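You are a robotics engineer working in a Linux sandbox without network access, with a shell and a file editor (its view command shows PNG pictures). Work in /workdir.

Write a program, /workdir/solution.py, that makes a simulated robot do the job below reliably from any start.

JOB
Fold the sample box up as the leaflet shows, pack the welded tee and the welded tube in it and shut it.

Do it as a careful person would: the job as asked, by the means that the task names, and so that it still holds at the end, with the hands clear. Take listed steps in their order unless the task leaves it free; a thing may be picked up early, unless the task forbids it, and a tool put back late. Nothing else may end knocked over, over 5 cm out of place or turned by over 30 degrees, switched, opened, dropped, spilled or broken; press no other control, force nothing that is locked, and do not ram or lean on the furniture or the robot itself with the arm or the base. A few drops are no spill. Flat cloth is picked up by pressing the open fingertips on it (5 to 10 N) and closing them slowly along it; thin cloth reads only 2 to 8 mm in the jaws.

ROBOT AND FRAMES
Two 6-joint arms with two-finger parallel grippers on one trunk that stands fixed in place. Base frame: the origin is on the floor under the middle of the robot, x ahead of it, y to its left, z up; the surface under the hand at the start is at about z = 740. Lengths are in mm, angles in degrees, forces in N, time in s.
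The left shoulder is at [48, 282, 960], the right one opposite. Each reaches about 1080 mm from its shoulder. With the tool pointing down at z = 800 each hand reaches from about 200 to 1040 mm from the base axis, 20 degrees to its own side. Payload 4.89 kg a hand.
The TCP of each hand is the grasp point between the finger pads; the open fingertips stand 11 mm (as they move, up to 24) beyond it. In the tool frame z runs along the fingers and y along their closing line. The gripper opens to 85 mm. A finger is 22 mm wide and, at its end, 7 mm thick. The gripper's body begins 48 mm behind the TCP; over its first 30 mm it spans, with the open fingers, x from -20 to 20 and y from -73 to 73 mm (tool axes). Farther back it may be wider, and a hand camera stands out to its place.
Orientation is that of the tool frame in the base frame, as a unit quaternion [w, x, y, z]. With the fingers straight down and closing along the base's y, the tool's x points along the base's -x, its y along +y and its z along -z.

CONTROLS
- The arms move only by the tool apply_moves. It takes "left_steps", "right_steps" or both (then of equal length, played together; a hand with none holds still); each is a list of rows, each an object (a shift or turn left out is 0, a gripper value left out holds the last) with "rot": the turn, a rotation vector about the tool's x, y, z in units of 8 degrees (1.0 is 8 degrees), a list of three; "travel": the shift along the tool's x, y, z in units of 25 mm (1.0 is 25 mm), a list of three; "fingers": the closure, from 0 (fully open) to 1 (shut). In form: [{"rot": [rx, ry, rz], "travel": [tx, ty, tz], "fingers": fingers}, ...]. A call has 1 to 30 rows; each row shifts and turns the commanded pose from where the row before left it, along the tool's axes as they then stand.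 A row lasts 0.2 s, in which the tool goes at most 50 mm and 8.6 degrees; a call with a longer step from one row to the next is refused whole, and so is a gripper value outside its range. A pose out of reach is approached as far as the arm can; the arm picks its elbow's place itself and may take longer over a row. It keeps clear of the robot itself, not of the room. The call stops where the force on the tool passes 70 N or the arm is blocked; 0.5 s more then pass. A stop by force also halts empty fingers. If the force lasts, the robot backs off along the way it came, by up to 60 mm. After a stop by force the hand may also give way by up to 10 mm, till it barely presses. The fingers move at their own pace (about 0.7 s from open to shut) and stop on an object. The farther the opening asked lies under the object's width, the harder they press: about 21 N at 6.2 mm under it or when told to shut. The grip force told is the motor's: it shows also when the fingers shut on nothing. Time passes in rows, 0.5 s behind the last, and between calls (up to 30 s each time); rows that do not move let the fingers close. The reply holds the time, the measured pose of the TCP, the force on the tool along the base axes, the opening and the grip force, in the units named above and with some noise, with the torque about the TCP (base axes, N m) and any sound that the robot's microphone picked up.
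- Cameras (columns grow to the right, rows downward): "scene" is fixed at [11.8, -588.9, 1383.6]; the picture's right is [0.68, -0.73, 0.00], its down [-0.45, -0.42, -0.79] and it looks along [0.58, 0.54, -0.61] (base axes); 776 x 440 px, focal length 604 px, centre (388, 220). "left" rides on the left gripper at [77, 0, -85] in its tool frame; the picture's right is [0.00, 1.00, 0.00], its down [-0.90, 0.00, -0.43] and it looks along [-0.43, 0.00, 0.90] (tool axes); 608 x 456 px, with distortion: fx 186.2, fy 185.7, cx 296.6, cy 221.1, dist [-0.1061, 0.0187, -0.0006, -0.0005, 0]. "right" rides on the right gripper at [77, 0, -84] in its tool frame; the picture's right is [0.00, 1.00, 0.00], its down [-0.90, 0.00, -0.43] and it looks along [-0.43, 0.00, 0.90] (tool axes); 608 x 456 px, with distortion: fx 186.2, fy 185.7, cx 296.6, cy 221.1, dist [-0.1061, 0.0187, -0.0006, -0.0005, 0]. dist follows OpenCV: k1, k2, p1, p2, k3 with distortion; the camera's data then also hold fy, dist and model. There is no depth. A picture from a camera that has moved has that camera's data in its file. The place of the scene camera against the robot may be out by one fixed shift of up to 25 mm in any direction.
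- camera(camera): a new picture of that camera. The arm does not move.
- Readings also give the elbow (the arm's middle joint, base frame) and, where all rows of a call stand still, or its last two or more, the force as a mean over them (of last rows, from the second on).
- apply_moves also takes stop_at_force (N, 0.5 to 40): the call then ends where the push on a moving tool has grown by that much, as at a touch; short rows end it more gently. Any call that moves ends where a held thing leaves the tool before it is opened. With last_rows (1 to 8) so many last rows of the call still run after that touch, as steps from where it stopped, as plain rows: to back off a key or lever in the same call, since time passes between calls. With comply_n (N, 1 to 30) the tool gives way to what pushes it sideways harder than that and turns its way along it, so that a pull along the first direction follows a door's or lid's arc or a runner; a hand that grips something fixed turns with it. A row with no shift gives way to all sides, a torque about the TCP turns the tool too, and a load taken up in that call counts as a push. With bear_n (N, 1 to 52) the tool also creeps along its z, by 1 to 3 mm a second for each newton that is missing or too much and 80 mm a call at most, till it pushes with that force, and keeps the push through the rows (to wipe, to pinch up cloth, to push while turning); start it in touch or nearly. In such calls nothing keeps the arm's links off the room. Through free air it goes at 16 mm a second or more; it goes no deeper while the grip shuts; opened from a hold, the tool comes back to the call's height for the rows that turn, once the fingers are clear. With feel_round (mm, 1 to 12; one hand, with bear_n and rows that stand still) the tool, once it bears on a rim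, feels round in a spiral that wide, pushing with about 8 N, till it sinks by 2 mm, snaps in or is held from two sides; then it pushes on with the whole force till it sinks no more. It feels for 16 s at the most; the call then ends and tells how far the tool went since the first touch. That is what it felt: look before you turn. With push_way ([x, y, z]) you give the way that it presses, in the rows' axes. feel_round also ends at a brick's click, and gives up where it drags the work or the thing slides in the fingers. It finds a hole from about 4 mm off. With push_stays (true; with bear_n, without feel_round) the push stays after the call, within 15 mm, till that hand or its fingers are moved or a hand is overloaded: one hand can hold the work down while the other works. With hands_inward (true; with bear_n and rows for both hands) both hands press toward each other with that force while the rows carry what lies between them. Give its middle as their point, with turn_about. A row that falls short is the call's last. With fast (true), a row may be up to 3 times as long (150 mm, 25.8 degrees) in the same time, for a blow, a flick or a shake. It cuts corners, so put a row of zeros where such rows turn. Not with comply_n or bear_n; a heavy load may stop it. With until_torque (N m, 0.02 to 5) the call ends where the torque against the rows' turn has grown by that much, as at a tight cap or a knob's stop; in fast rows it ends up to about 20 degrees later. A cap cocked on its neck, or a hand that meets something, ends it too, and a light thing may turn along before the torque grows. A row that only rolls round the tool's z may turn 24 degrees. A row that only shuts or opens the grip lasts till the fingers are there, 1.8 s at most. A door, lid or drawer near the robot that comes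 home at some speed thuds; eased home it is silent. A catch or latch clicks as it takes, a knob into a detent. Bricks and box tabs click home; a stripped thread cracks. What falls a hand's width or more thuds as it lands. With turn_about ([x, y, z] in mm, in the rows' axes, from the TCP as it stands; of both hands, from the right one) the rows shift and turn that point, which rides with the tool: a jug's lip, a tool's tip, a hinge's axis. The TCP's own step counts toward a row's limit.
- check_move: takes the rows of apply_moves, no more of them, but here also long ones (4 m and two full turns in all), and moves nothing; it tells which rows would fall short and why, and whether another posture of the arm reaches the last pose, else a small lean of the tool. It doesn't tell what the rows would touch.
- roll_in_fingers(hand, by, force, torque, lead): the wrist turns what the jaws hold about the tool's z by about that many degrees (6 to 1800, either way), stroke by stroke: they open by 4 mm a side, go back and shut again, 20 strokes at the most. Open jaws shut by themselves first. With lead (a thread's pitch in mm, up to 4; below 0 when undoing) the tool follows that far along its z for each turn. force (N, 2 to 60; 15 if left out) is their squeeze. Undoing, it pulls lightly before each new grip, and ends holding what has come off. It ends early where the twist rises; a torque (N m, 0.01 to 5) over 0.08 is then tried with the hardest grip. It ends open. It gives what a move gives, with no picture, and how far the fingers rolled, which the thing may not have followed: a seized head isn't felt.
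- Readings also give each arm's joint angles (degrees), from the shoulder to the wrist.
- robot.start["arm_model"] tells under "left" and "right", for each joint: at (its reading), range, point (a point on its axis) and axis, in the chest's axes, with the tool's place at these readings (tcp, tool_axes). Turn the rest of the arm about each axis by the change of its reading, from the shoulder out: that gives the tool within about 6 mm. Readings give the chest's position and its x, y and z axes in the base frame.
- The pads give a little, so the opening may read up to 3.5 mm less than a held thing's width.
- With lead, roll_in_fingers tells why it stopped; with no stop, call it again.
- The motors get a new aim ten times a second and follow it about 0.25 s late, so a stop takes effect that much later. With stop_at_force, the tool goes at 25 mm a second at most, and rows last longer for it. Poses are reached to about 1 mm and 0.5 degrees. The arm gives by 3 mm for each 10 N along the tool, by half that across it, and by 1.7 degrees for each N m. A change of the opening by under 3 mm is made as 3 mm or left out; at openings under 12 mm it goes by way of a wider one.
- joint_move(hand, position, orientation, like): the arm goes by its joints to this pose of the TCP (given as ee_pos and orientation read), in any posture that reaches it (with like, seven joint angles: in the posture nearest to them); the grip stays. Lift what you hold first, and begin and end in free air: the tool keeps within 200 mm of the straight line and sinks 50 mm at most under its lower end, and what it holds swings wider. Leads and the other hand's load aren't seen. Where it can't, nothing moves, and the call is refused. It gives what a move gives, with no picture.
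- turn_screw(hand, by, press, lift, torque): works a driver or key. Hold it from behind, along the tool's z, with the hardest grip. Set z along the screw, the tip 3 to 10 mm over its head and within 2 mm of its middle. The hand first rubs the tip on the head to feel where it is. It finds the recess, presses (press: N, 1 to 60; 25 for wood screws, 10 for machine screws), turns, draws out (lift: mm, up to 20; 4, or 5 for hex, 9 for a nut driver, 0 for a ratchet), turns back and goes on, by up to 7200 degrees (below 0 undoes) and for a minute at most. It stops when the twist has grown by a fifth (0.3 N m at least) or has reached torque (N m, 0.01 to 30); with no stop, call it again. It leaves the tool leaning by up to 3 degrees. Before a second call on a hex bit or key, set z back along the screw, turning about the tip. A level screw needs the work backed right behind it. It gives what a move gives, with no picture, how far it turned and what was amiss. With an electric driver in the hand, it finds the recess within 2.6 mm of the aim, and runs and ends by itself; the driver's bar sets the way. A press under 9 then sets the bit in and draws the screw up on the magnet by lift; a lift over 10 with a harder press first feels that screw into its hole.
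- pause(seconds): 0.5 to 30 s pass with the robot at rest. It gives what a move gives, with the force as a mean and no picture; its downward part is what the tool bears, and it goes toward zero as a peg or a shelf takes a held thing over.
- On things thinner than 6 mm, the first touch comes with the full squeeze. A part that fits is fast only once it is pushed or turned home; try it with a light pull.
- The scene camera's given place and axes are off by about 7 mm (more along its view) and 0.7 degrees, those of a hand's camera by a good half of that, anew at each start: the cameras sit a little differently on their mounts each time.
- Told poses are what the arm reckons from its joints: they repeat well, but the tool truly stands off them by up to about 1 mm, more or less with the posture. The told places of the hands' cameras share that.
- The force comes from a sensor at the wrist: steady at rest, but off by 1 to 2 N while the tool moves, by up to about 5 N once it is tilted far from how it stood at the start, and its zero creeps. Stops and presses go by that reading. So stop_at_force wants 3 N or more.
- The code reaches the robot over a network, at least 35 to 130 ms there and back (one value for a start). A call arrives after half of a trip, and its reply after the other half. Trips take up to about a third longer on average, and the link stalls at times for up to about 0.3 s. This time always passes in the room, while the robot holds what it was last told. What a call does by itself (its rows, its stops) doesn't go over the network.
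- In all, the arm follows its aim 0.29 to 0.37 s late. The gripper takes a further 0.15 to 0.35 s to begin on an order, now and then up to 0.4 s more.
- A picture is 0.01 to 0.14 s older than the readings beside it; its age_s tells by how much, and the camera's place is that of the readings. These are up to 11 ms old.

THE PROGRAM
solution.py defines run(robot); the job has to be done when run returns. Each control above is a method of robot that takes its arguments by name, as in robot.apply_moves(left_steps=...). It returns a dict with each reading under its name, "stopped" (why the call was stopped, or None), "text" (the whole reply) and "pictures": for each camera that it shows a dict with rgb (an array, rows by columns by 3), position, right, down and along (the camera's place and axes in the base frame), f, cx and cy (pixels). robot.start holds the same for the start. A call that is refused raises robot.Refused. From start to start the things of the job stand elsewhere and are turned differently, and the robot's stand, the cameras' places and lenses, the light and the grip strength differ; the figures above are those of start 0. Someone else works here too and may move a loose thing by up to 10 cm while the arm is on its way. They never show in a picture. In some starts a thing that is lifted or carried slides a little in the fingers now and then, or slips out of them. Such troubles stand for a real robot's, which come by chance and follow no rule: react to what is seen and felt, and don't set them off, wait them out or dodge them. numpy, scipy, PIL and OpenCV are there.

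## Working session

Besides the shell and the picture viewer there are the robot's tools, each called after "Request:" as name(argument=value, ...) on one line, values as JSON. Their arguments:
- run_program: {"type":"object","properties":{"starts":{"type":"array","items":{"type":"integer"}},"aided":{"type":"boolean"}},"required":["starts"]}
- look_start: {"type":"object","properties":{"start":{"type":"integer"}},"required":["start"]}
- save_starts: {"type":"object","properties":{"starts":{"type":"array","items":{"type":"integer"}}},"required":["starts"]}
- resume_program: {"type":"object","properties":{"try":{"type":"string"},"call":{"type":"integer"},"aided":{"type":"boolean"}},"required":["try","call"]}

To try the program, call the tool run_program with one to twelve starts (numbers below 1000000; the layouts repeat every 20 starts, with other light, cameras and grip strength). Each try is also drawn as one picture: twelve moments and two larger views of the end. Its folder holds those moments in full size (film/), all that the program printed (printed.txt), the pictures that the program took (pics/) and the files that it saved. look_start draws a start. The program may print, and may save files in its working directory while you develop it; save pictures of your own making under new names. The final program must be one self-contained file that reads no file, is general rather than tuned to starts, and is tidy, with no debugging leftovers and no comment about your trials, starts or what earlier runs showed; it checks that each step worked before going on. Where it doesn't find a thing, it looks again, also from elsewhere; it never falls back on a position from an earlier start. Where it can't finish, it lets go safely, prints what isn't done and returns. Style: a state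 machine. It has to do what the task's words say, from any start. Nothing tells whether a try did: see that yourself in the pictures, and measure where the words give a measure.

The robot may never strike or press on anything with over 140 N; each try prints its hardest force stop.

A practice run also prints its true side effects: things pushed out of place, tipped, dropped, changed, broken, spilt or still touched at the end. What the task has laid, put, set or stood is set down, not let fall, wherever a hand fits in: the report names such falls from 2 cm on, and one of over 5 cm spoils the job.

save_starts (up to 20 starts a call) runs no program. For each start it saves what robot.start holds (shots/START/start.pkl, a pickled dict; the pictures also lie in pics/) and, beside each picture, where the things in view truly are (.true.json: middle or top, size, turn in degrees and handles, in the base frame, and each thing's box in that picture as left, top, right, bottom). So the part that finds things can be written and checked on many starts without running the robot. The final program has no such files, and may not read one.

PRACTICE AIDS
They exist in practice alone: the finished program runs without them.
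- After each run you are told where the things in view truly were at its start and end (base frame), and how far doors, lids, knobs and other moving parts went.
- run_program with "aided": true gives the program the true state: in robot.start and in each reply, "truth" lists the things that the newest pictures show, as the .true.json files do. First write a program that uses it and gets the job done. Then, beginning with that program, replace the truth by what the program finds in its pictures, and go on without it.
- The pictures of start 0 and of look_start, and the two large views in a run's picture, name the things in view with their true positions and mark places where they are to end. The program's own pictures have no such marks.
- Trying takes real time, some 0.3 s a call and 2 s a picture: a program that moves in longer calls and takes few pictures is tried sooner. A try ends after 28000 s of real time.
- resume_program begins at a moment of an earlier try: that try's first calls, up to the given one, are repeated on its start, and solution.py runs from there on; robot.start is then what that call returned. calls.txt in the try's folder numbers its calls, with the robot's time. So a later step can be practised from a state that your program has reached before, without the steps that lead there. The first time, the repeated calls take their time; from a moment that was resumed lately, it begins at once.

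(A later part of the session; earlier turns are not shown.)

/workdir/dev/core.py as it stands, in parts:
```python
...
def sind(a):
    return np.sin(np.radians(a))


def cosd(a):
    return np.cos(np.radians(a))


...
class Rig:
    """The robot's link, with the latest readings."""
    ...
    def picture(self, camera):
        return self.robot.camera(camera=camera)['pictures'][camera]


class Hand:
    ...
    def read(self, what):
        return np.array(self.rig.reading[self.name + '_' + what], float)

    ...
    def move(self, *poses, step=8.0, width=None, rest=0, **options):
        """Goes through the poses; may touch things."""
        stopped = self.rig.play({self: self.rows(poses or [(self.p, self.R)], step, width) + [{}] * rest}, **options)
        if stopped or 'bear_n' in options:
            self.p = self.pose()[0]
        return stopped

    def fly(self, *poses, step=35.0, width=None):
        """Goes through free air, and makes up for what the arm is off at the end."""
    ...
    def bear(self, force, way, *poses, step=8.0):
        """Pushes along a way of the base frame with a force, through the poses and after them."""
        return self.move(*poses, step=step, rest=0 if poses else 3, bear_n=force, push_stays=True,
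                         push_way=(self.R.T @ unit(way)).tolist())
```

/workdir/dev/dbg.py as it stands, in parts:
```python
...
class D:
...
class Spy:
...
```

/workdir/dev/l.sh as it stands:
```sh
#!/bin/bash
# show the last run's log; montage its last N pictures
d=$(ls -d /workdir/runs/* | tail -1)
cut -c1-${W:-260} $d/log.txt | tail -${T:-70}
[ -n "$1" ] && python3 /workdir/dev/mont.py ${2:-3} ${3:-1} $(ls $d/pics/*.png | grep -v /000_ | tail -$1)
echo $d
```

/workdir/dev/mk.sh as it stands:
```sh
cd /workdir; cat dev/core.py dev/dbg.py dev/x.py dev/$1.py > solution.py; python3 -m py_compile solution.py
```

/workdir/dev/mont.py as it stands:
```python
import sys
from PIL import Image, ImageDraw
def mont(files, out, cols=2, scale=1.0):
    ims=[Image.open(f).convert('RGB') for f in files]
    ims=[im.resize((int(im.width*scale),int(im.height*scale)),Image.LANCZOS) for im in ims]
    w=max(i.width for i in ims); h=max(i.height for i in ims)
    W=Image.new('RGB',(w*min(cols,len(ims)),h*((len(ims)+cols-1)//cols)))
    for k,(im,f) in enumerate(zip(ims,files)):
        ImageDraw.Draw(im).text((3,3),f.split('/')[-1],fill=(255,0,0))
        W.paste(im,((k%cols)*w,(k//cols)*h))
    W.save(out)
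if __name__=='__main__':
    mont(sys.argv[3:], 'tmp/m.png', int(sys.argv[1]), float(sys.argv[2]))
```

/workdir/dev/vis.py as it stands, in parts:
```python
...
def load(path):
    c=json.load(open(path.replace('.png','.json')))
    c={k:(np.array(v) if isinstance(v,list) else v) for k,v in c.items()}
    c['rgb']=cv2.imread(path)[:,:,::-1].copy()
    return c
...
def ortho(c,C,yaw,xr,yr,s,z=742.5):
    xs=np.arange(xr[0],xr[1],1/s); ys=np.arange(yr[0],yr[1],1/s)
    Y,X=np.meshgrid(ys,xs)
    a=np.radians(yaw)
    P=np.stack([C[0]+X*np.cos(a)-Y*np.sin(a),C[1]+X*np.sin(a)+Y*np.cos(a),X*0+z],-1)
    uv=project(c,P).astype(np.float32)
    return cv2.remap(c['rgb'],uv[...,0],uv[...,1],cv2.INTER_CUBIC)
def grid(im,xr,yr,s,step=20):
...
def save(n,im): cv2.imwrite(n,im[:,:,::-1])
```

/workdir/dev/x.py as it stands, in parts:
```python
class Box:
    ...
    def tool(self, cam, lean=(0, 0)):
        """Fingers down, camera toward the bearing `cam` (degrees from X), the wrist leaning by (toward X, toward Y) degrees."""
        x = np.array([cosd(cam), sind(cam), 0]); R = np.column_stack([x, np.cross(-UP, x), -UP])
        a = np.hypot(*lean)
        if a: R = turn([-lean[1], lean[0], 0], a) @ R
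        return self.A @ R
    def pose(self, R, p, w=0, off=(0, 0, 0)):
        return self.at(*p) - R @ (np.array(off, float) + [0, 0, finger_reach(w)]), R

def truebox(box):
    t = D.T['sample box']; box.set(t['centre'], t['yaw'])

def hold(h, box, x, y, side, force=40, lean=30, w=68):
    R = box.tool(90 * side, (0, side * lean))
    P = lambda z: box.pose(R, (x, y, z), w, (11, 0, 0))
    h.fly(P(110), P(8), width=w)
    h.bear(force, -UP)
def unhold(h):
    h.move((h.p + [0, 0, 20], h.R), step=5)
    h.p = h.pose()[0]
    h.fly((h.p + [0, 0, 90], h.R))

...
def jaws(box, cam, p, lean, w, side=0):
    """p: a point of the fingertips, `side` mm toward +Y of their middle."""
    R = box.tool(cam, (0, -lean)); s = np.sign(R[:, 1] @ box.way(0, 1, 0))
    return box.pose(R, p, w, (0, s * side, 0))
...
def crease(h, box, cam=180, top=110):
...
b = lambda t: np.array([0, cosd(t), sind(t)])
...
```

```bash
cd /workdir; for r in 008 009 010 011; do echo == $r; cut -c1-150 runs/${r}_start1/log.txt | tail -22; done
```

```text
== 008
#28 t=48.1 r p=[366.9, 40.2, 780.4] e=[-0.3  0.2  0.5] F=[0.7, 0.9, -0.6] w=42.8 | oF=[-4.0, -0.5, 24.6] 
[-136.73321989  -29.7979798    12.57353231]
   TRUE 15 ([492.0, 70.0, 741.0], 0.0, 0) left_side=1
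#29 t=49.7 r p=[367.6, 39.0, 783.6] e=[-0.9 -1.  -0.1] F=[0.5, 1.0, -0.2] w=42.8 | oF=[-4.0, -0.6, 24.7] 
[-136.03321989  -30.9979798    15.77353231]
   TRUE 20 ([492.0, 70.0, 741.0], 0.0, 0) left_side=1
#30 t=51.4 r p=[371.0, 39.3, 791.4] e=[-0.9 -0.7  0.3] F=[-0.1, 0.9, -0.1] w=42.8 | oF=[-3.7, -0.6, 24.7] 
[-132.63321989  -30.6979798    23.57353231]
   TRUE 30 ([492.0, 70.0, 741.0], 0.0, 0) left_side=1
#31 t=53.2 r p=[375.9, 40.1, 797.7] e=[-0.6  0.1 -0. ] F=[-0.1, 0.6, -0.3] w=42.8 | oF=[-3.6, -0.5, 24.7] 
[-127.73321989  -29.8979798    29.87353231]
   TRUE 40 ([492.0, 70.0, 741.0], 0.0, 0) left_side=1
#32 t=55.0 r p=[381.5, 39.9, 803.3] e=[-0.8 -0.1 -0.1] F=[0.0, 0.7, -0.1] w=42.8 | oF=[-3.5, -0.5, 24.6] 
[-122.13321989  -30.0979798    35.47353231]
   TRUE 50 ([492.0, 70.0, 741.0], 0.0, 0) left_side=1
#33 t=56.8 r p=[387.8, 39.7, 808.3] e=[-1.1 -0.3  0.2] F=[0.0, 1.3, -0.3] w=42.8 | oF=[-3.4, -0.5, 24.6] 
[-115.83321989  -30.2979798    40.47353231]
   TRUE 60 ([492.0, 70.0, 741.0], 0.0, 0) left_side=1
   TRUE  ([492.0, 70.0, 741.0], 0.0, 0) left_side=1
#35 t=58.4 r p=[352.8, 39.4, 807.9] e=[-0.8 -0.6  0.1] F=[0.7, 0.9, -0.3] w=42.8 | oF=[-3.7, -0.6, 24.4] 
   TRUE back ([492.0, 70.0, 741.0], 0.0, 0) left_side=1
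   TRUE  ([492.0, 70.0, 741.0], 0.0, 0) left_side=1
== 009
   TRUE  ([491.0, 70.0, 741.0], 0.0, 0) 
#1 l p 491.1 140.2 773.5 F 0.4 -0.3 0.3 w 0 oF -0.2 -0.1 -0.2 |  @491,70,741/0/0 
#2 l p 491.0 140.3 768.5 F -7.4 -0.4 33.0 w 0 oF 0.1 -0.1 0.2 |  @491,70,741/0/0 
#3 r p -150.5 -30.2 10.5 F 0.3 0.0 0.5 w 43 oF -7.8 -0.8 36.6 |  @491,70,741/0/0 
#4 r p -146.4 -30.9 1.2 F 0.1 0.4 0.3 w 43 oF -7.7 -0.6 36.2 |  @491,70,741/0/0 
#6 r p -141.6 -30.0 0.7 F -1.3 0.1 2.4 w 43 oF -7.4 -0.5 35.9 |  @491,70,741/0/0 
#7 r p -139.4 -30.2 1.0 F -2.1 0.3 2.6 w 44 oF -7.4 -0.5 36.0 |  @491,70,741/0/0 
#8 r p -138.8 -30.2 0.6 F -5.3 -0.6 3.2 w 44 oF -7.1 -0.5 35.7 |  @491,70,741/0/0 
#9 r p -138.4 -30.3 2.1 F -5.2 -0.3 -0.4 w 44 oF -6.3 -0.6 35.4 | ls=1.7 @492,70,741/0/0 
#10 r p -137.9 -30.6 4.2 F -5.0 -0.5 -1.5 w 44 oF -5.5 -0.5 35.2 | ls=4.4 @492,70,741/0/0 
#11 r p -137.4 -30.7 6.6 F -3.3 0.1 -1.9 w 44 oF -4.8 -0.6 35.3 | ls=6.8 @493,70,741/1/0 
#12 r p -135.2 -30.6 10.4 F 0.1 -0.2 -0.2 w 43 oF -4.9 -0.8 35.1 |  @493,70,741/1/0 
#13 r p -134.5 -30.6 12.5 F 0.3 -0.1 -0.5 w 43 oF -4.7 -0.7 35.1 |  @493,70,741/1/0 
#14 r p -133.6 -30.4 16.9 F 0.1 0.1 -0.1 w 43 oF -4.8 -0.6 35.2 |  @493,70,741/1/0 
#15 r p -131.5 -30.1 20.7 F 0.2 0.1 -0.3 w 43 oF -4.4 -0.4 35.3 |  @493,70,741/1/0 
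#16 r p -130.5 -29.9 24.9 F 0.1 0.3 -0.6 w 43 oF -4.7 -0.7 35.0 |  @493,70,741/1/0 
#17 r p -125.8 -30.1 31.3 F 0.3 0.2 -0.6 w 43 oF -4.3 -0.5 35.0 |  @493,70,741/1/0 
#18 r p -120.2 -30.6 38.0 F 0.0 0.2 -0.5 w 43 oF -4.5 -0.8 35.1 |  @493,70,741/1/0 
#19 r p -113.8 -30.5 42.7 F -0.2 0.0 -0.6 w 43 oF -4.4 -0.6 34.9 |  @493,70,741/1/0 
   TRUE  ([493.0, 70.0, 741.0], 1.0, 0) left_side=1
#21 r p -149.2 -29.9 39.4 F 0.7 0.0 0.0 w 43 oF -4.2 -0.7 35.2 |  @493,70,741/1/0 
   TRUE  ([493.0, 70.0, 741.0], 1.0, 0) left_side=1
== 010
   TRUE  ([491.0, 70.0, 741.0], 0.0, 0) 
#1 l p 491.1 90.3 762.1 F 0.4 -0.3 0.4 w 85 oF -0.2 -0.1 -0.3 |  @491,70,741/0/0 
#2 l p 491.3 90.4 757.0 F -6.0 -1.1 33.2 w 86 oF 0.0 0.0 -0.3 |  @491,70,741/0/0 
#3 r p -151.6 -15.2 10.8 F 0.3 -0.1 0.5 w 42 oF -6.6 -1.7 36.8 |  @491,70,741/0/0 
#4 r p -147.2 -15.4 1.2 F -0.1 0.2 0.4 w 42 oF -6.4 -1.4 36.7 |  @491,70,741/0/0 
#6 r p -142.2 -15.7 0.9 F 0.1 0.3 0.3 w 42 oF -6.2 -1.4 36.5 |  @491,70,741/0/0 
#7 r p -139.4 -15.2 1.6 F -3.7 -0.4 2.4 w 43 oF -6.0 -1.2 36.4 |  @491,70,741/0/0 
#8 r p -136.3 -15.1 3.0 F -3.5 0.2 6.2 w 43 oF -5.7 -1.3 36.2 |  @491,70,741/0/0 
#9 r p -135.8 -15.0 3.5 F 0.3 0.4 1.1 w 42 oF -5.9 -1.3 36.4 |  @491,70,741/0/0 
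#10 r p -135.2 -14.9 5.9 F 0.3 0.1 -0.3 w 42 oF -5.8 -1.3 36.5 |  @491,70,741/0/0 
#11 r p -134.6 -15.9 8.1 F 0.3 0.1 -0.2 w 42 oF -5.6 -1.3 36.5 |  @491,70,741/0/0 
#12 r p -134.5 -15.8 10.7 F 0.5 -0.2 -0.1 w 42 oF -5.5 -1.3 36.0 |  @491,70,741/0/0 
#13 r p -134.1 -15.6 13.1 F 0.1 0.1 -0.4 w 42 oF -5.6 -1.3 36.4 |  @491,70,741/0/0 
#14 r p -133.3 -15.5 17.2 F 0.3 0.1 -0.2 w 42 oF -5.4 -1.1 36.4 |  @491,70,741/0/0 
#15 r p -131.7 -15.4 20.6 F 0.1 -0.4 -0.4 w 42 oF -5.4 -1.6 36.2 |  @491,70,741/0/0 
#16 r p -130.3 -15.3 25.3 F -0.2 0.2 -0.5 w 42 oF -5.3 -1.1 36.2 |  @491,70,741/0/0 
#17 r p -125.9 -15.5 32.8 F 0.4 0.5 -0.5 w 42 oF -5.2 -1.2 36.3 |  @491,70,741/0/0 
#18 r p -120.7 -15.6 38.2 F 0.0 0.2 -0.4 w 42 oF -5.2 -1.3 36.3 |  @491,70,741/0/0 
#19 r p -115.1 -14.7 43.5 F -0.1 -0.1 -0.6 w 42 oF -4.9 -1.3 36.2 |  @491,70,741/0/0 
   TRUE  ([491.0, 70.0, 741.0], 0.0, 0) 
#21 r p -150.6 -15.9 40.1 F 0.6 0.1 0.3 w 42 oF -4.5 -1.2 35.5 |  @491,70,741/0/0 
   TRUE  ([491.0, 70.0, 741.0], 0.0, 0) 
== 011
#1 l p 491.4 115.5 762.4 F 0.4 -0.3 0.5 w 85 oF -0.3 -0.1 -0.2 |  @491,70,741/0/0 
#2 l p 491.7 115.4 757.2 F -2.9 -0.4 13.9 w 86 oF -0.1 0.0 -0.3 |  @491,70,741/0/0 
#3 l p 468.5 115.8 756.9 F 3.7 0.3 9.2 w 86 oF 0.1 0.3 -0.2 |  @476,71,741/0/0 
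#4 l p 443.7 115.9 757.3 F 4.0 -0.3 10.2 w 86 oF -0.1 0.0 0.0 |  @457,72,741/0/0 
#5 l p 418.6 115.8 757.5 F 4.4 1.1 9.9 w 86 oF -0.2 0.0 -0.2 |  @438,72,741/-1/0 
#6 l p 418.6 115.8 757.1 F 0.6 -2.8 28.7 w 86 oF -0.1 -0.2 -0.1 |  @438,72,741/-1/0 
   TRUE  ([438.0, 72.0, 741.0], -1.0, 0) 
#8 r p -155.9 -25.8 1.0 F 0.2 1.5 0.4 w 0 oF 0.8 -3.2 28.8 |  @438,72,741/-1/0 
#10 r p -147.1 -25.4 0.0 F -9.7 0.6 0.2 w 0 oF 1.6 -2.6 28.2 |  @438,72,741/-1/0 
#11 r p -145.3 -25.9 2.4 F -13.1 -1.1 -1.0 w 0 oF 4.0 0.9 30.1 | ls=2.8 @440,72,741/-1/0 
#12 r p -144.9 -26.0 4.6 F -12.4 -0.5 -1.7 w 0 oF 4.3 0.8 29.9 | ls=5.5 @440,73,741/-1/0 
#13 r p -144.3 -25.9 6.8 F -12.6 -1.0 -1.7 w 0 oF 4.8 0.6 30.1 | ls=8.0 @440,73,741/-1/0 
#14 r p -143.9 -25.9 9.1 F -12.4 -0.9 -2.0 w 0 oF 5.1 0.6 29.9 | ls=10.7 @440,73,741/-1/0 
#15 r p -143.2 -25.9 12.2 F -12.1 -0.6 -2.2 w 0 oF 5.3 0.6 30.0 | ls=14.2 @440,73,741/-1/0 
#16 r p -142.0 -25.9 16.0 F -12.8 -0.4 -0.9 w 0 oF 5.4 0.5 29.7 | ls=19.0 @440,73,741/-1/0 
#17 r p -140.3 -25.9 20.3 F -13.6 -1.8 0.5 w 0 oF 5.8 0.7 29.5 | ls=24.2 @440,73,741/-1/0 
#18 r p -138.0 -26.0 25.1 F -13.2 -1.9 2.1 w 0 oF 6.0 0.6 29.5 | ls=30.8 @440,73,741/-1/0 
#19 r p -132.6 -25.7 32.7 F -11.0 -1.7 4.1 w 0 oF 6.0 0.9 29.9 | ls=42.1 @440,73,741/-1/0 
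#20 r p -125.2 -25.1 38.5 F -7.1 -0.7 2.3 w 0 oF 5.9 0.7 30.0 | ls=53.9 @441,73,741/-1/0 
   TRUE  ([441.0, 73.0, 741.0], -1.0, 0) left_side=54
#22 r p -155.3 -25.0 20.5 F 0.8 1.0 0.3 w 0 oF 5.0 0.7 30.2 | ls=24.6 @440,73,741/-1/0 
   TRUE  ([440.0, 73.0, 741.0], -1.0, 0) left_side=25
```

```bash
cd /workdir
cat >> dev/x.py <<'E'
def chain(bw, lid, flap=0, r=0):
    """A point of the flap, r from its crease."""
    return np.array([0, 81.5, 1.5]) + 49.2 * b(bw) + 153.1 * b(bw + lid) + r * b(bw + lid + flap)
def flap_pose(box, bw, lid, flap, w=0, cam=180, r=8):
    return jaws(box, cam, chain(bw, lid, flap, r), bw + lid + flap - 90, 0)
def scoop_lid(h, box, top=45, force=12, cam=180):
    R = box.tool(cam)
    P = lambda y, z: box.pose(R, (0, y + 6.5, z))
    h.fly(P(330, 100), P(330, 8), width=0)
    h.move(P(330, -0.7), P(323, -0.7), step=3)
    way = box.way(0, -1, 0)
    h.bear(force, way)
    A = lambda z: box.way(0, np.sqrt(197 ** 2 - z ** 2), z)
    z0 = 0
    for zs, f in ((np.r_[0.8:6:0.8, 6:16:1.5, 16:40:2.5], force), (np.r_[42:90:3], 7), (np.r_[92:197 * sind(top):3], 5)):
        p = h.p
        h.bear(f, way, *[(p + A(z) - A(z0), R) for z in zs]); z0 = zs[-1]
    h.rig.robot.pause(seconds=5)
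    h.move((h.p - way * 80, R), step=8)
    h.p = h.pose()[0]
E
cat > dev/e18.py <<'E'
def run(robot):
    rig = Rig(Spy(robot)); B, F = rig.hands['left'], rig.hands['right']
    box = Box((495, 71), 0); D.frame = lambda: (box.C, box.A)
    rig.picture('left'); truebox(box)
    scoop_lid(B, box)
    rig.picture('left')
    s = flap_pose(box, 3, 25, 17)
    B.fly((s[0] - 50 * s[1][:, 2], s[1]), width=70)
    rig.picture('left')
    B.move(s)
    B.move(width=0, rest=5)
    for a in np.linspace(0, 1, 5)[1:]:
        B.move(*[flap_pose(box, 3 + 87 * t, 25, 17 - 12 * t) for t in np.linspace(a - 0.2, a, 5)], step=14)
    rig.robot.pause(seconds=15)
    B.move(*[flap_pose(box, bw, 25 - (90 - bw) / 4, 5) for bw in range(85, 54, -5)], step=14)
    B.move(width=40, rest=4)
    B.p = B.pose()[0]
    B.fly((B.p - B.R[:, 2] * 80, B.R))
    rig.picture('left')
E
dev/mk.sh e18
```

```text
(no output)
```

Request:
resume_program(try="027_start1", call=118, aided=true)

```text
start 1: the program ran to its end; ended at 399 s after 24 calls; force stops 0; side effects: lab box is still touched; picture: runs/028_start1/film.png
truly, at the start (base frame, mm): sample box middle [491.0, 70.0, 741.0], turned 0.0 degrees; welded tee middle [471.0, -298.0, 750.0], turned 55.0 degrees; sample box inside top [491.0, 72.0, 743.0], turned 0.0 degrees; welded tube middle [393.0, 436.0, 750.0], turned -96.0 degrees; sample box lid flap middle [489.0, 374.0, 741.0], turned to 0.0 degrees (shut 90.0, open 0.0); sample box inner wall middle [492.0, -91.0, 741.0], turned to 0.0 degrees (shut 90.0, open 0.0); sample box wall top middle [492.0, -64.0, 741.0], turned to -0.0 degrees (shut 90.0, open 0.0); sample box right front ear middle [608.0, -36.0, 741.0], turned to -0.0 degrees (shut 90.0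, open 0.0); sample box front wall middle [492.0, -36.0, 741.0], turned to -0.0 degrees (shut 90.0, open 0.0); sample box right lid wing middle [596.0, 281.0, 741.0], turned to 0.0 degrees (shut 90.0, open 0.0); sample box lid middle [490.0, 278.0, 741.0], turned to 0.0 degrees (shut 90.0, open 0.0); leaflet middle [762.0, 90.0, 873.0], turned -91.0 degrees; sample box right side middle [607.0, 71.0, 741.0], turned to 0.0 degrees (shut 90.0, open 0.0); sample box left front ear middle [376.0, -38.0, 741.0], turned to -0.0 degrees (shut 90.0, open 0.0); sample box left lid wing middle [384.0, 280.0, 741.0], turned to 0.0 degrees (shut 90.0, open 0.0); sample box right back ear middle [606.0, 177.0, 741.0], turned to 0.0 degrees (shut 90.0, open 0.0)
truly, at the end (base frame, mm): sample box middle [496.0, 70.0, 741.0], turned 0.0 degrees; welded tee middle [471.0, -298.0, 750.0], turned 55.0 degrees; sample box inside top [496.0, 72.0, 743.0], turned 0.0 degrees; welded tube middle [393.0, 436.0, 750.0], turned -96.0 degrees; sample box back wall middle [496.0, 176.0, 742.0], turned to 0.4 degrees (shut 90.0, open 0.0); sample box right back ear middle [560.0, 151.0, 766.0], turned to 82.8 degrees (shut 90.0, open 0.0); sample box left back ear middle [432.0, 152.0, 766.0], turned to 82.7 degrees (shut 90.0, open 0.0); sample box right side middle [587.0, 69.0, 766.0], turned to 90.2 degrees (shut 90.0, open 0.0); sample box left side middle [404.0, 70.0, 766.0], turned to 90.1 degrees (shut 90.0, open 0.0); sample box inner wall middle [495.0, -5.0, 767.0], turned to 91.0 degrees (shut 90.0, open 0.0); sample box front wall middle [495.0, -12.0, 766.0], turned to 89.4 degrees (shut 90.0, open 0.0); sample box wall top middle [495.0, -9.0, 791.0], turned to 88.2 degrees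 (shut 90.0, open 0.0); sample box right front ear middle [558.0, -9.0, 766.0], turned to 89.6 degrees (shut 90.0, open 0.0); sample box lid middle [497.0, 277.0, 742.0], turned to -0.5 degrees (shut 90.0, open 0.0); sample box right lid wing middle [603.0, 280.0, 742.0], turned to -0.0 degrees (shut 90.0, open 0.0); sample box left lid wing middle [391.0, 281.0, 742.0], turned to -0.0 degrees (shut 90.0, open 0.0)
truly, parts that move: sample box lid flap turns from 90 (shut) to 0 (open) degrees: 0 at the start, 0 to 3.3 on the way, 0.6 at the end; sample box inner wall turns from 90 (shut) to 0 (open) degrees: 0 at the start, 0 to 101.8 on the way, 91 at the end; sample box wall top turns from 90 (shut) to 0 (open) degrees: -0 at the start, -0 to 88.2 on the way, 88.2 at the end; sample box right front ear turns from 90 (shut) to 0 (open) degrees: -0 at the start, -0 to 89.6 on the way, 89.6 at the end; sample box front wall turns from 90 (shut) to 0 (open) degrees: -0 at the start, -0 to 90.5 on the way, 89.4 at the end; sample box right lid wing turns from 90 (shut) to 0 (open) degrees: 0 at the start, 0 to 0 on the way, -0 at the end; sample box lid turns from 90 (shut) to 0 (open) degrees: 0 at the start, -0.5 to 11.9 on the way, -0.5 at the end; sample box right side turns from 90 (shut) to 0 (open) degrees: 0 at the start, 0 to 90.2 on the way, 90.2 at the end
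```

```bash
cd /workdir; dev/l.sh 4 2 1
```

```text
start FW=89 in=91 lbe=83 lfe=90 LS=90 rbe=83 RS=90 @495,71,741/0/0 top=88 tee@471,-298,750/55/0 tube@393,436,750/-96/0
#2 330s l tip -1 338 8 F -0 1 0 w0 oF -2 2 39 |  
#3 332s l tip -1 331 0 F -0 2 2 w0 oF -2 2 38 |  
#4 333s l tip -1 329 -0 F -1 9 1 w0 oF -2 2 39 |  
#5 339s l tip 0 325 39 F -0 10 1 w0 oF -2 -0 38 | BW=3 lid=7 flap=3 @495,70,741/0/0 
#6 343s l tip -0 312 86 F 0 2 -0 w0 oF -2 -1 39 | BW=11 lid=12 
#7 347s l tip 0 269 136 F -0 0 -1 w0 oF -2 -0 39 | BW=0 lid=-0 flap=1 
#8 pause | 
#9 356s l tip 0 335 136 F 0 -0 -0 w0 oF -2 -0 39 |  
#11 358s l tip 0 313 123 F -0 -0 0 w71 oF -2 -1 39 |  
#13 360s l tip -0 277 88 F 0 0 0 w71 oF -2 -0 39 |  
#14 363s l tip -0 271 82 F -0 0 1 w0 oF -2 -0 39 |  
#15 367s l tip 0 229 145 F -0 -0 0 w0 oF -2 -0 39 |  
#16 370s l tip 1 164 189 F -0 -0 -0 w0 oF -2 -0 39 |  
#17 372s l tip 2 89 207 F 0 0 -1 w0 oF -2 0 39 | @496,70,741/0/0 
#18 375s l tip 2 26 199 F -2 4 1 w0 oF -2 1 39 |  ['the right wrist leant on something, up to 4 N']
#19 pause | 
#20 394s l tip 1 172 190 F -0 -0 0 w0 oF -2 -0 39 |  
#21 397s l tip 2 173 192 F -0 -1 0 w40 oF -1 0 39 |  
#22 398s l tip 1 196 268 F -0 0 -1 w40 oF -1 -0 39 |  
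#23 399s l tip 2 193 270 F 0 0 -0 w40 oF -1 0 39 |  
/workdir/runs/028_start1
```

```bash
cd /workdir; python3 - <<'E'
s=open('dev/x.py').read()
i=s.index('def scoop_lid')
s=s[:i]+'''def scoop_lid(h, box, force=17, cam=180):
    R = box.tool(cam)
    P = lambda y, z: box.pose(R, (0, y + 6.5, z))
    h.fly(P(330, 100), P(330, 8), width=0)
    h.move(P(330, -0.7), P(323, -0.7), step=3)
    way = box.way(0, -1, 0)
    h.bear(force, way)
    A = lambda z: box.way(0, np.sqrt(193 ** 2 - z ** 2), z)
    z0 = 0
    for zs in (np.r_[0.8:6:0.8, 6:16:1.5, 16:50:2.5], np.r_[52:106:3]):
        p = h.p
        h.bear(force, way, *[(p + A(z) - A(z0), R) for z in zs]); z0 = zs[-1]
    h.rig.picture(h.name)
    h.move(P(250, 125), step=4)
    h.rig.robot.pause(seconds=5)
    h.move(P(340, 110), step=8)
'''
open('dev/x.py','w').write(s)
s=open('dev/e18.py').read()
s=s.replace("    scoop_lid(B, box)\n","    F.width = 68; unhold(F); hold(F, box, 0, -30, -1)\n    scoop_lid(B, box)\n")
open('dev/e18.py','w').write(s)
E
dev/mk.sh e18
```

```text
(no output)
```

Request:
resume_program(try="027_start1", call=118, aided=true)

```text
start 1: the program ran to its end; ended at 407 s after 29 calls; force stops 0; side effects: lab box is still touched; picture: runs/029_start1/film.png
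truly, at the start (base frame, mm): sample box middle [491.0, 70.0, 741.0], turned 0.0 degrees; welded tee middle [471.0, -298.0, 750.0], turned 55.0 degrees; sample box inside top [491.0, 72.0, 743.0], turned 0.0 degrees; welded tube middle [393.0, 436.0, 750.0], turned -96.0 degrees; sample box lid flap middle [489.0, 374.0, 741.0], turned to 0.0 degrees (shut 90.0, open 0.0); sample box inner wall middle [492.0, -91.0, 741.0], turned to 0.0 degrees (shut 90.0, open 0.0); sample box wall top middle [492.0, -64.0, 741.0], turned to -0.0 degrees (shut 90.0, open 0.0); sample box right front ear middle [608.0, -36.0, 741.0], turned to -0.0 degrees (shut 90.0, open 0.0); sample box front wall middle [492.0, -36.0, 741.0], turned to -0.0 degrees (shut 90.0, open 0.0); sample box right lid wing middle [596.0, 281.0, 741.0], turned to 0.0 degrees (shut 90.0, open 0.0); sample box lid middle [490.0, 278.0, 741.0], turned to 0.0 degrees (shut 90.0, open 0.0); leaflet middle [762.0, 90.0, 873.0], turned -91.0 degrees; sample box right side middle [607.0, 71.0, 741.0], turned to 0.0 degrees (shut 90.0, open 0.0); sample box left front ear middle [376.0, -38.0, 741.0], turned to -0.0 degrees (shut 90.0, open 0.0); sample box left lid wing middle [384.0, 280.0, 741.0], turned to 0.0 degrees (shut 90.0, open 0.0); sample box right back ear middle [606.0, 177.0, 741.0], turned to 0.0 degrees (shut 90.0, open 0.0)
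truly, at the end (base frame, mm): sample box middle [496.0, 70.0, 741.0], turned 0.0 degrees; welded tee middle [471.0, -298.0, 750.0], turned 55.0 degrees; sample box inside top [496.0, 71.0, 743.0], turned 0.0 degrees; welded tube middle [393.0, 436.0, 750.0], turned -96.0 degrees; sample box inner wall middle [496.0, -5.0, 767.0], turned to 91.1 degrees (shut 90.0, open 0.0); sample box front wall middle [496.0, -12.0, 766.0], turned to 89.4 degrees (shut 90.0, open 0.0); sample box wall top middle [496.0, -9.0, 791.0], turned to 88.1 degrees (shut 90.0, open 0.0); sample box left side middle [405.0, 70.0, 766.0], turned to 90.1 degrees (shut 90.0, open 0.0); sample box right side middle [587.0, 70.0, 766.0], turned to 90.2 degrees (shut 90.0, open 0.0); sample box left back ear middle [432.0, 152.0, 766.0], turned to 82.7 degrees (shut 90.0, open 0.0); sample box right back ear middle [560.0, 151.0, 766.0], turned to 82.8 degrees (shut 90.0, open 0.0); sample box back wall middle [496.0, 176.0, 741.0], turned to 0.1 degrees (shut 90.0, open 0.0); sample box lid middle [496.0, 277.0, 749.0], turned to 5.8 degrees (shut 90.0, open 0.0); sample box left lid wing middle [390.0, 280.0, 750.0], turned to -0.0 degrees (shut 90.0, open 0.0); sample box right lid wing middle [602.0, 280.0, 750.0], turned to -0.0 degrees (shut 90.0, open 0.0); leaflet middle [762.0, 90.0, 873.0], turned -91.0 degrees
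truly, parts that move: sample box lid flap turns from 90 (shut) to 0 (open) degrees: 0 at the start, 0 to 12.4 on the way, 10.9 at the end; sample box inner wall turns from 90 (shut) to 0 (open) degrees: 0 at the start, 0 to 91.1 on the way, 91.1 at the end; sample box wall top turns from 90 (shut) to 0 (open) degrees: -0 at the start, -0 to 88.2 on the way, 88.1 at the end; sample box right front ear turns from 90 (shut) to 0 (open) degrees: -0 at the start, -0 to 89.6 on the way, 89.6 at the end; sample box front wall turns from 90 (shut) to 0 (open) degrees: -0 at the start, -0 to 89.4 on the way, 89.4 at the end; sample box right lid wing turns from 90 (shut) to 0 (open) degrees: 0 at the start, 0 to 0 on the way, -0 at the end; sample box lid turns from 90 (shut) to 0 (open) degrees: 0 at the start, -0.1 to 30.3 on the way, 5.8 at the end; sample box right side turns from 90 (shut) to 0 (open) degrees: 0 at the start, 0 to 90.2 on the way, 90.2 at the end
```

```bash
cd /workdir; dev/l.sh 4 2 1
```

```text
start FW=89 in=91 lbe=83 lfe=90 LS=90 rbe=83 rfe=90 RS=90 @495,71,741/0/0 top=88 tube@393,436,750/-96/0
#2 329s r tip -0 29 9 F 1 0 1 w68 oF -0 0 -1 |  ['stopped in row 4 (right hand): the held thing left the tool;']
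#3 330s r tip 0 29 99 F 1 0 0 w68 oF -0 0 -0 |  
#4 333s r tip -0 -20 14 F 1 0 1 w68 oF -1 1 -1 |  
#5 334s r tip -0 -21 8 F -3 -1 33 w72 oF -0 1 -1 |  
#6 337s l tip -1 336 8 F -0 0 -0 w0 oF -3 2 40 |  
#7 339s l tip -0 330 -0 F -0 1 2 w0 oF -2 2 40 |  
#8 340s l tip -0 328 0 F -2 14 1 w0 oF -2 1 39 |  
#9 347s l tip -0 320 49 F -2 14 2 w0 oF -2 -2 39 | lid=12 flap=12 @495,70,741/0/0 
#10 351s l tip -0 296 104 F -1 9 4 w0 oF -2 -2 39 | lid=30 flap=11 @495,69,741/0/0 
#12 354s l tip 0 252 123 F -0 0 -0 w0 oF -2 -2 39 | lid=6 
#13 pause | @495,70,741/0/0
#14 363s l tip -0 342 110 F -0 -0 0 w0 oF -2 -2 39 |  
#16 366s l tip -0 308 123 F 0 -0 1 w71 oF -2 -2 40 |  
#17 366s l tip 0 313 123 F 0 -1 0 w71 oF -2 -2 39 |  
#18 cam left | tee@471,-298,750/55/0
#19 369s l tip 0 278 88 F -0 -0 1 w71 oF -2 -1 39 |  
#20 372s l tip -0 272 82 F 0 -1 1 w0 oF -2 -2 39 | @496,70,741/0/0 
#21 375s l tip 1 229 146 F -0 0 -0 w0 oF -2 -1 39 |  
#22 378s l tip 1 165 190 F -0 0 -0 w0 oF -2 -1 39 |  
#23 381s l tip 1 89 208 F -1 1 -0 w0 oF -2 -1 39 |  
#24 384s l tip 1 13 196 F -0 1 -1 w0 oF -2 -1 39 |  
#25 pause | 
#26 403s l tip 1 161 195 F -0 -0 -0 w0 oF -2 -1 39 |  
#27 405s l tip 1 161 196 F -0 -0 0 w40 oF -2 -0 39 |  
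#28 407s l tip 1 181 274 F -0 -0 -0 w40 oF -2 -1 39 |  
/workdir/runs/029_start1
```

```bash
cd /workdir; python3 - <<'E'
s=open('dev/x.py').read()
i=s.index("    h.rig.picture(h.name)\n    h.move(P(250, 125)")
s=s[:i]+'''    h.rig.robot.pause(seconds=5)
    h.move(P(350, 110), step=8)
def take_flap(h, box, cam=180, w=50):
    P = lambda y, z: jaws(box, cam, (0, y, z), -45, w, w / 2)
    h.fly(P(350, 60), P(350, 7.5), width=w)
    h.move(P(300, 7.5), step=6)
    h.move(flap_pose(box, 2, 18, 25, cam=cam), step=6)
    h.move(width=0, rest=5)
'''
open('dev/x.py','w').write(s)
E
cat > dev/e19.py <<'E'
def run(robot):
    rig = Rig(Spy(robot)); B, F = rig.hands['left'], rig.hands['right']
    box = Box((495, 70), 0); D.frame = lambda: (box.C, box.A)
    rig.picture('left'); truebox(box)
    take_flap(B, box)
    rig.picture('left')
    for a in np.linspace(0, 1, 5)[1:]:
        B.move(*[flap_pose(box, 2 + 88 * t, 18 + 12 * t, 25 - 20 * t) for t in np.linspace(a - 0.2, a, 5)], step=14)
    rig.robot.pause(seconds=15)
    rig.picture('left')
    B.move(*[flap_pose(box, bw, 30 - (90 - bw) / 3, 5) for bw in range(85, 54, -5)], step=14)
    B.move(width=40, rest=4)
    B.p = B.pose()[0]
    B.fly((B.p - B.R[:, 2] * 80, B.R))
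    rig.picture('left')
E
dev/mk.sh e19
```

```text
(no output)
```

Request:
resume_program(try="029_start1", call=132, aided=true)

```text
start 1: the program ran to its end; ended at 409 s after 16 calls; force stops 0; side effects: lab box is still touched; picture: runs/030_start1/film.png
truly, at the start (base frame, mm): sample box middle [491.0, 70.0, 741.0], turned 0.0 degrees; welded tee middle [471.0, -298.0, 750.0], turned 55.0 degrees; sample box inside top [491.0, 72.0, 743.0], turned 0.0 degrees; welded tube middle [393.0, 436.0, 750.0], turned -96.0 degrees; sample box lid flap middle [489.0, 374.0, 741.0], turned to 0.0 degrees (shut 90.0, open 0.0); sample box inner wall middle [492.0, -91.0, 741.0], turned to 0.0 degrees (shut 90.0, open 0.0); sample box wall top middle [492.0, -64.0, 741.0], turned to -0.0 degrees (shut 90.0, open 0.0); sample box right front ear middle [608.0, -36.0, 741.0], turned to -0.0 degrees (shut 90.0, open 0.0); sample box front wall middle [492.0, -36.0, 741.0], turned to -0.0 degrees (shut 90.0, open 0.0); sample box right lid wing middle [596.0, 281.0, 741.0], turned to 0.0 degrees (shut 90.0, open 0.0); sample box lid middle [490.0, 278.0, 741.0], turned to 0.0 degrees (shut 90.0, open 0.0); leaflet middle [762.0, 90.0, 873.0], turned -91.0 degrees; sample box right side middle [607.0, 71.0, 741.0], turned to 0.0 degrees (shut 90.0, open 0.0); sample box left front ear middle [376.0, -38.0, 741.0], turned to -0.0 degrees (shut 90.0, open 0.0); sample box left lid wing middle [384.0, 280.0, 741.0], turned to 0.0 degrees (shut 90.0, open 0.0); sample box right back ear middle [606.0, 177.0, 741.0], turned to 0.0 degrees (shut 90.0, open 0.0)
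truly, at the end (base frame, mm): sample box middle [497.0, 70.0, 741.0], turned 0.0 degrees; welded tee middle [471.0, -298.0, 750.0], turned 55.0 degrees; sample box inside top [497.0, 72.0, 743.0], turned 0.0 degrees; welded tube middle [393.0, 436.0, 750.0], turned -96.0 degrees; sample box inner wall middle [497.0, -5.0, 767.0], turned to 91.1 degrees (shut 90.0, open 0.0); sample box front wall middle [497.0, -12.0, 766.0], turned to 89.4 degrees (shut 90.0, open 0.0); sample box wall top middle [497.0, -9.0, 791.0], turned to 88.1 degrees (shut 90.0, open 0.0); sample box left side middle [405.0, 70.0, 766.0], turned to 89.3 degrees (shut 90.0, open 0.0); sample box right side middle [589.0, 70.0, 766.0], turned to 89.3 degrees (shut 90.0, open 0.0); sample box lid flap middle [498.0, 282.0, 919.0], turned to 10.3 degrees (shut 90.0, open 0.0); sample box left back ear middle [433.0, 151.0, 766.0], turned to 85.7 degrees (shut 90.0, open 0.0); sample box right back ear middle [562.0, 150.0, 766.0], turned to 85.7 degrees (shut 90.0, open 0.0); sample box back wall middle [498.0, 170.0, 758.0], turned to 43.1 degrees (shut 90.0, open 0.0); sample box lid middle [498.0, 231.0, 838.0], turned to 12.4 degrees (shut 90.0, open 0.0); sample box left lid wing middle [392.0, 233.0, 841.0], turned to -0.0 degrees (shut 90.0, open 0.0); sample box right lid wing middle [604.0, 232.0, 841.0], turned to -0.0 degrees (shut 90.0, open 0.0)
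truly, parts that move: sample box lid flap turns from 90 (shut) to 0 (open) degrees: 0 at the start, 0 to 25.8 on the way, 10.3 at the end; sample box inner wall turns from 90 (shut) to 0 (open) degrees: 0 at the start, 0 to 91.1 on the way, 91.1 at the end; sample box wall top turns from 90 (shut) to 0 (open) degrees: -0 at the start, -0 to 88.2 on the way, 88.1 at the end; sample box right front ear turns from 90 (shut) to 0 (open) degrees: -0 at the start, -0 to 89.6 on the way, 89.6 at the end; sample box front wall turns from 90 (shut) to 0 (open) degrees: -0 at the start, -0 to 89.4 on the way, 89.4 at the end; sample box right lid wing turns from 90 (shut) to 0 (open) degrees: 0 at the start, 0 to 0 on the way, -0 at the end; sample box lid turns from 90 (shut) to 0 (open) degrees: 0 at the start, -0.1 to 30.3 on the way, 12.4 at the end; sample box right side turns from 90 (shut) to 0 (open) degrees: 0 at the start, 0 to 90.2 on the way, 89.3 at the end
```

```bash
cd /workdir; dev/l.sh 4 2 1
```

```text
start FW=89 in=91 lbe=83 lfe=90 LS=90 lid=6 flap=11 rbe=83 rfe=90 RS=90 @495,70,741/0/0 top=88 tube@393,436,750/-96/0
#2 366s l tip -0 332 26 F -0 -0 0 w50 oF -2 -2 39 |  
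#3 368s l tip 0 283 25 F 0 0 0 w50 oF -2 -1 39 |  
#4 371s l tip 0 283 64 F 0 -0 -0 w50 oF -2 -1 39 | BW=2 lid=13 @496,70,741/0/0 
#5 374s l tip 0 280 60 F -0 -3 0 w3 oF -2 -1 39 | BW=4 lid=15 flap=26 
#6 cam left | tee@471,-298,750/55/0
#7 377s l tip 0 237 136 F -1 -4 -4 w3 oF -2 -0 39 | BW=22 lid=24 flap=19 
#8 380s l tip 0 168 188 F -4 -0 -2 w3 oF -2 -1 39 | BW=46 lbe=86 flap=15 rbe=86 
#9 383s l tip 0 85 207 F -5 1 1 w3 oF -2 -1 39 | BW=69 lbe=88 lid=26 flap=11 rbe=88 
#10 386s l tip 0 0 189 F -7 1 1 w3 oF -1 -0 38 | BW=90 lbe=90 lid=30 flap=5 rbe=90 
#11 pause | @497,70,741/0/0
#13 405s l tip 2 156 196 F 3 0 0 w3 oF -1 -0 39 | BW=56 lbe=87 lid=18 rbe=87 
#14 408s l tip 1 156 197 F -0 -0 0 w40 oF -1 -0 39 | BW=53 lid=14 flap=10 
#15 409s l tip 1 172 276 F -1 -0 -0 w40 oF -1 -0 39 | BW=43 lid=12 
/workdir/runs/030_start1
```

```bash
cd /workdir
python3 - <<'E'
import sys; sys.path.insert(0,'dev')
from vis import *
import glob
for f in sorted(glob.glob('runs/002_start0/pics/0[01]*_*t.png')):
    c=load(f); print(f, c['position'].round(), c['along'].round(2))
c=load('runs/027_start1/pics/154_left.png'); print(c['position'],c['along'])
im=ortho(c,(495.5,70.5),0.4,(-150,150),(60,340),4,z=743)
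save('tmp/m.png',grid(im,(-150,150),(60,340),4))
E
```

```text
runs/002_start0/pics/000_left.png [ 518.  239. 1161.] [ 0.43  0.   -0.9 ]
runs/002_start0/pics/000_right.png [ 519. -345. 1165.] [ 0.43  0.   -0.9 ]
runs/002_start0/pics/002_right.png [376. -93. 954.] [ 0.4  -0.15 -0.9 ]
runs/002_start0/pics/004_right.png [ 359. -140.  884.] [ 0.4  -0.15 -0.9 ]
runs/002_start0/pics/007_right.png [421.  30. 954.] [ 0.4  -0.15 -0.9 ]
runs/002_start0/pics/009_right.png [485. -14. 905.] [ 0.94  0.   -0.34]
runs/002_start0/pics/013_left.png [479. 188. 954.] [ 0.4  -0.15 -0.9 ]
runs/002_start0/pics/015_left.png [445.  94. 924.] [ 0.4  -0.15 -0.9 ]
[417.  369.8 998.2] [ 4.281e-01 -1.000e-04 -9.037e-01]
```

View /workdir/tmp/m.png

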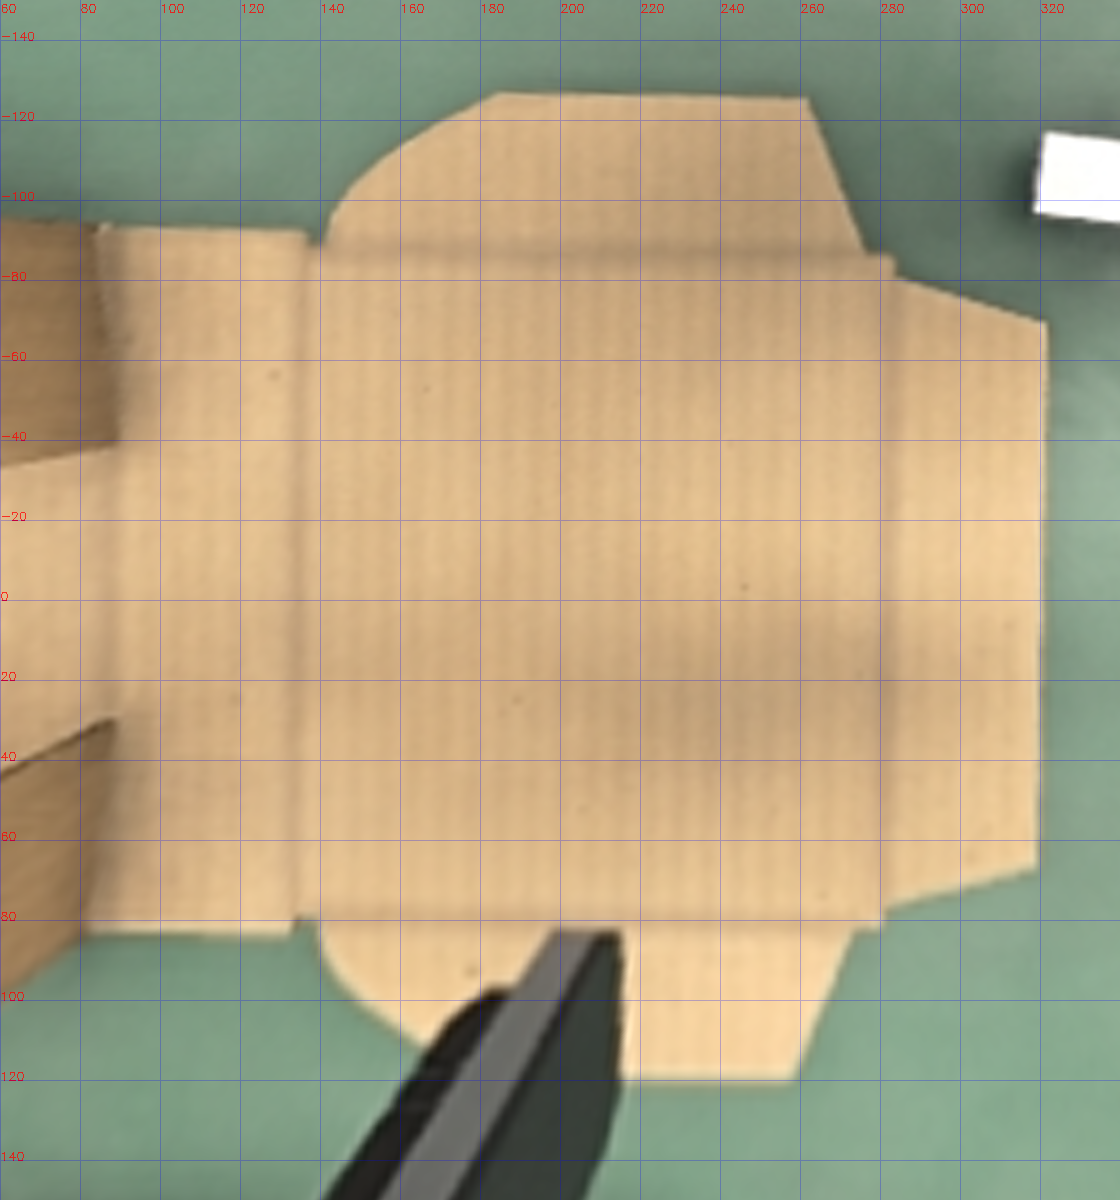

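```bash
cd /workdir; cat >> dev/x.py <<'E'
def wing(h, box, sx, bw=43, lid=12, top=135, wait=10, r=28):
    es, en, ex = b(bw + lid), b(bw + lid + 90), np.array([sx, 0, 0.])
    H1 = np.array([0, 81.5, 1.5]) + 49.2 * b(bw)
    def P(a, s=105):
        u = cosd(a) * ex + sind(a) * en
        R = box.A @ np.column_stack([u, np.cross(-es, u), -es])
        return box.pose(R, H1 + 87 * ex + r * u + s * es)
    h.fly(P(0, 215), P(0, 170), width=45)
    h.move(P(0), step=10)
    h.move(width=0, rest=5)
    for a0 in range(0, top, 45):
        h.move(*[P(a) for a in range(a0 + 5, min(a0 + 45, top) + 1, 5)])
    h.rig.robot.pause(seconds=wait)
    h.rig.picture(h.name)
    h.move(*[P(a) for a in range(top - 5, 69, -5)])
    h.move(width=22, rest=4)
    h.move(P(70, 215), step=10)
def flap(h, box, bw=43, lid=12, top=130, wait=10, cam=180):
    P = lambda bw, lid, f, r=12: flap_pose(box, bw, lid, f, cam=cam, r=r)
    h.fly(P(bw, lid, 10, 75), width=60)
    h.move(P(bw, lid, 10), step=10)
    h.move(width=0, rest=5)
    Q = lambda t: P(bw + (8 - bw) * min(1, 2 * t), lid, 10 + (top - 10) * t)
    for t0 in (0, 1 / 3, 2 / 3):
        h.move(*[Q(t) for t in np.linspace(t0, t0 + 1 / 3, 9)[1:]], step=10)
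    h.rig.robot.pause(seconds=wait)
    h.rig.picture(h.name)
    h.move(*[P(8 + 27 * t, lid, top + (72 - top) * t) for t in np.linspace(0, 1, 12)], step=10)
    h.move(width=30, rest=4)
    h.move(P(35, lid, 72, 75), step=10)
E
cat > dev/e20.py <<'E'
def run(robot):
    rig = Rig(Spy(robot)); B, F = rig.hands['left'], rig.hands['right']
    box = Box((497, 70.3), -0.3); D.frame = lambda: (box.C, box.A)
    wing(B, box, -1)
    wing(B, box, 1)
    flap(B, box)
    rig.picture('left')
E
dev/mk.sh e20
```

```text
(no output)
```

Request:
resume_program(try="030_start1", call=148, aided=true)

```text
start 1: the program ran to its end; ended at 515 s after 34 calls; force stops 0; side effects: lab box is still touched; picture: runs/031_start1/film.png
truly, at the start (base frame, mm): sample box middle [491.0, 70.0, 741.0], turned 0.0 degrees; welded tee middle [471.0, -298.0, 750.0], turned 55.0 degrees; sample box inside top [491.0, 72.0, 743.0], turned 0.0 degrees; welded tube middle [393.0, 436.0, 750.0], turned -96.0 degrees; sample box lid flap middle [489.0, 374.0, 741.0], turned to 0.0 degrees (shut 90.0, open 0.0); sample box inner wall middle [492.0, -91.0, 741.0], turned to 0.0 degrees (shut 90.0, open 0.0); sample box wall top middle [492.0, -64.0, 741.0], turned to -0.0 degrees (shut 90.0, open 0.0); sample box right front ear middle [608.0, -36.0, 741.0], turned to -0.0 degrees (shut 90.0, open 0.0); sample box front wall middle [492.0, -36.0, 741.0], turned to -0.0 degrees (shut 90.0, open 0.0); sample box right lid wing middle [596.0, 281.0, 741.0], turned to 0.0 degrees (shut 90.0, open 0.0); sample box lid middle [490.0, 278.0, 741.0], turned to 0.0 degrees (shut 90.0, open 0.0); leaflet middle [762.0, 90.0, 873.0], turned -91.0 degrees; sample box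 right side middle [607.0, 71.0, 741.0], turned to 0.0 degrees (shut 90.0, open 0.0); sample box left front ear middle [376.0, -38.0, 741.0], turned to -0.0 degrees (shut 90.0, open 0.0); sample box left lid wing middle [384.0, 280.0, 741.0], turned to 0.0 degrees (shut 90.0, open 0.0); sample box right back ear middle [606.0, 177.0, 741.0], turned to 0.0 degrees (shut 90.0, open 0.0)
truly, at the end (base frame, mm): sample box middle [499.0, 70.0, 741.0], turned 0.0 degrees; sample box inside top [499.0, 72.0, 743.0], turned 0.0 degrees; welded tube middle [393.0, 436.0, 750.0], turned -96.0 degrees; sample box inner wall middle [500.0, -5.0, 767.0], turned to 91.1 degrees (shut 90.0, open 0.0); sample box front wall middle [500.0, -12.0, 766.0], turned to 89.4 degrees (shut 90.0, open 0.0); sample box wall top middle [500.0, -9.0, 791.0], turned to 88.1 degrees (shut 90.0, open 0.0); sample box left side middle [407.0, 69.0, 766.0], turned to 89.2 degrees (shut 90.0, open 0.0); sample box right side middle [591.0, 71.0, 766.0], turned to 89.3 degrees (shut 90.0, open 0.0); sample box left back ear middle [434.0, 150.0, 766.0], turned to 84.6 degrees (shut 90.0, open 0.0); sample box right back ear middle [563.0, 152.0, 766.0], turned to 83.0 degrees (shut 90.0, open 0.0); sample box back wall middle [499.0, 174.0, 751.0], turned to 22.2 degrees (shut 90.0, open 0.0); sample box lid middle [498.0, 269.0, 785.0], turned to -2.9 degrees (shut 90.0, open 0.0); sample box lid flap middle [497.0, 361.0, 816.0], turned to -2.2 degrees (shut 90.0, open 0.0); sample box left lid wing middle [405.0, 266.0, 803.0], turned to 70.4 degrees (shut 90.0, open 0.0); sample box right lid wing middle [604.0, 273.0, 786.0], turned to -0.0 degrees (shut 90.0, open 0.0); leaflet middle [762.0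, 90.0, 873.0], turned -91.0 degrees
truly, parts that move: sample box lid flap turns from 90 (shut) to 0 (open) degrees: 0 at the start, -18.4 to 25.8 on the way, -2.2 at the end; sample box inner wall turns from 90 (shut) to 0 (open) degrees: 0 at the start, 0 to 91.1 on the way, 91.1 at the end; sample box wall top turns from 90 (shut) to 0 (open) degrees: -0 at the start, -0 to 88.1 on the way, 88.1 at the end; sample box right front ear turns from 90 (shut) to 0 (open) degrees: -0 at the start, -0 to 89.6 on the way, 89.6 at the end; sample box front wall turns from 90 (shut) to 0 (open) degrees: -0 at the start, -0 to 89.4 on the way, 89.4 at the end; sample box right lid wing turns from 90 (shut) to 0 (open) degrees: 0 at the start, 0 to 0 on the way, -0 at the end; sample box lid turns from 90 (shut) to 0 (open) degrees: 0 at the start, -6.5 to 29.5 on the way, -2.9 at the end; sample box right side turns from 90 (shut) to 0 (open) degrees: 0 at the start, 0 to 90.2 on the way, 89.3 at the end
```

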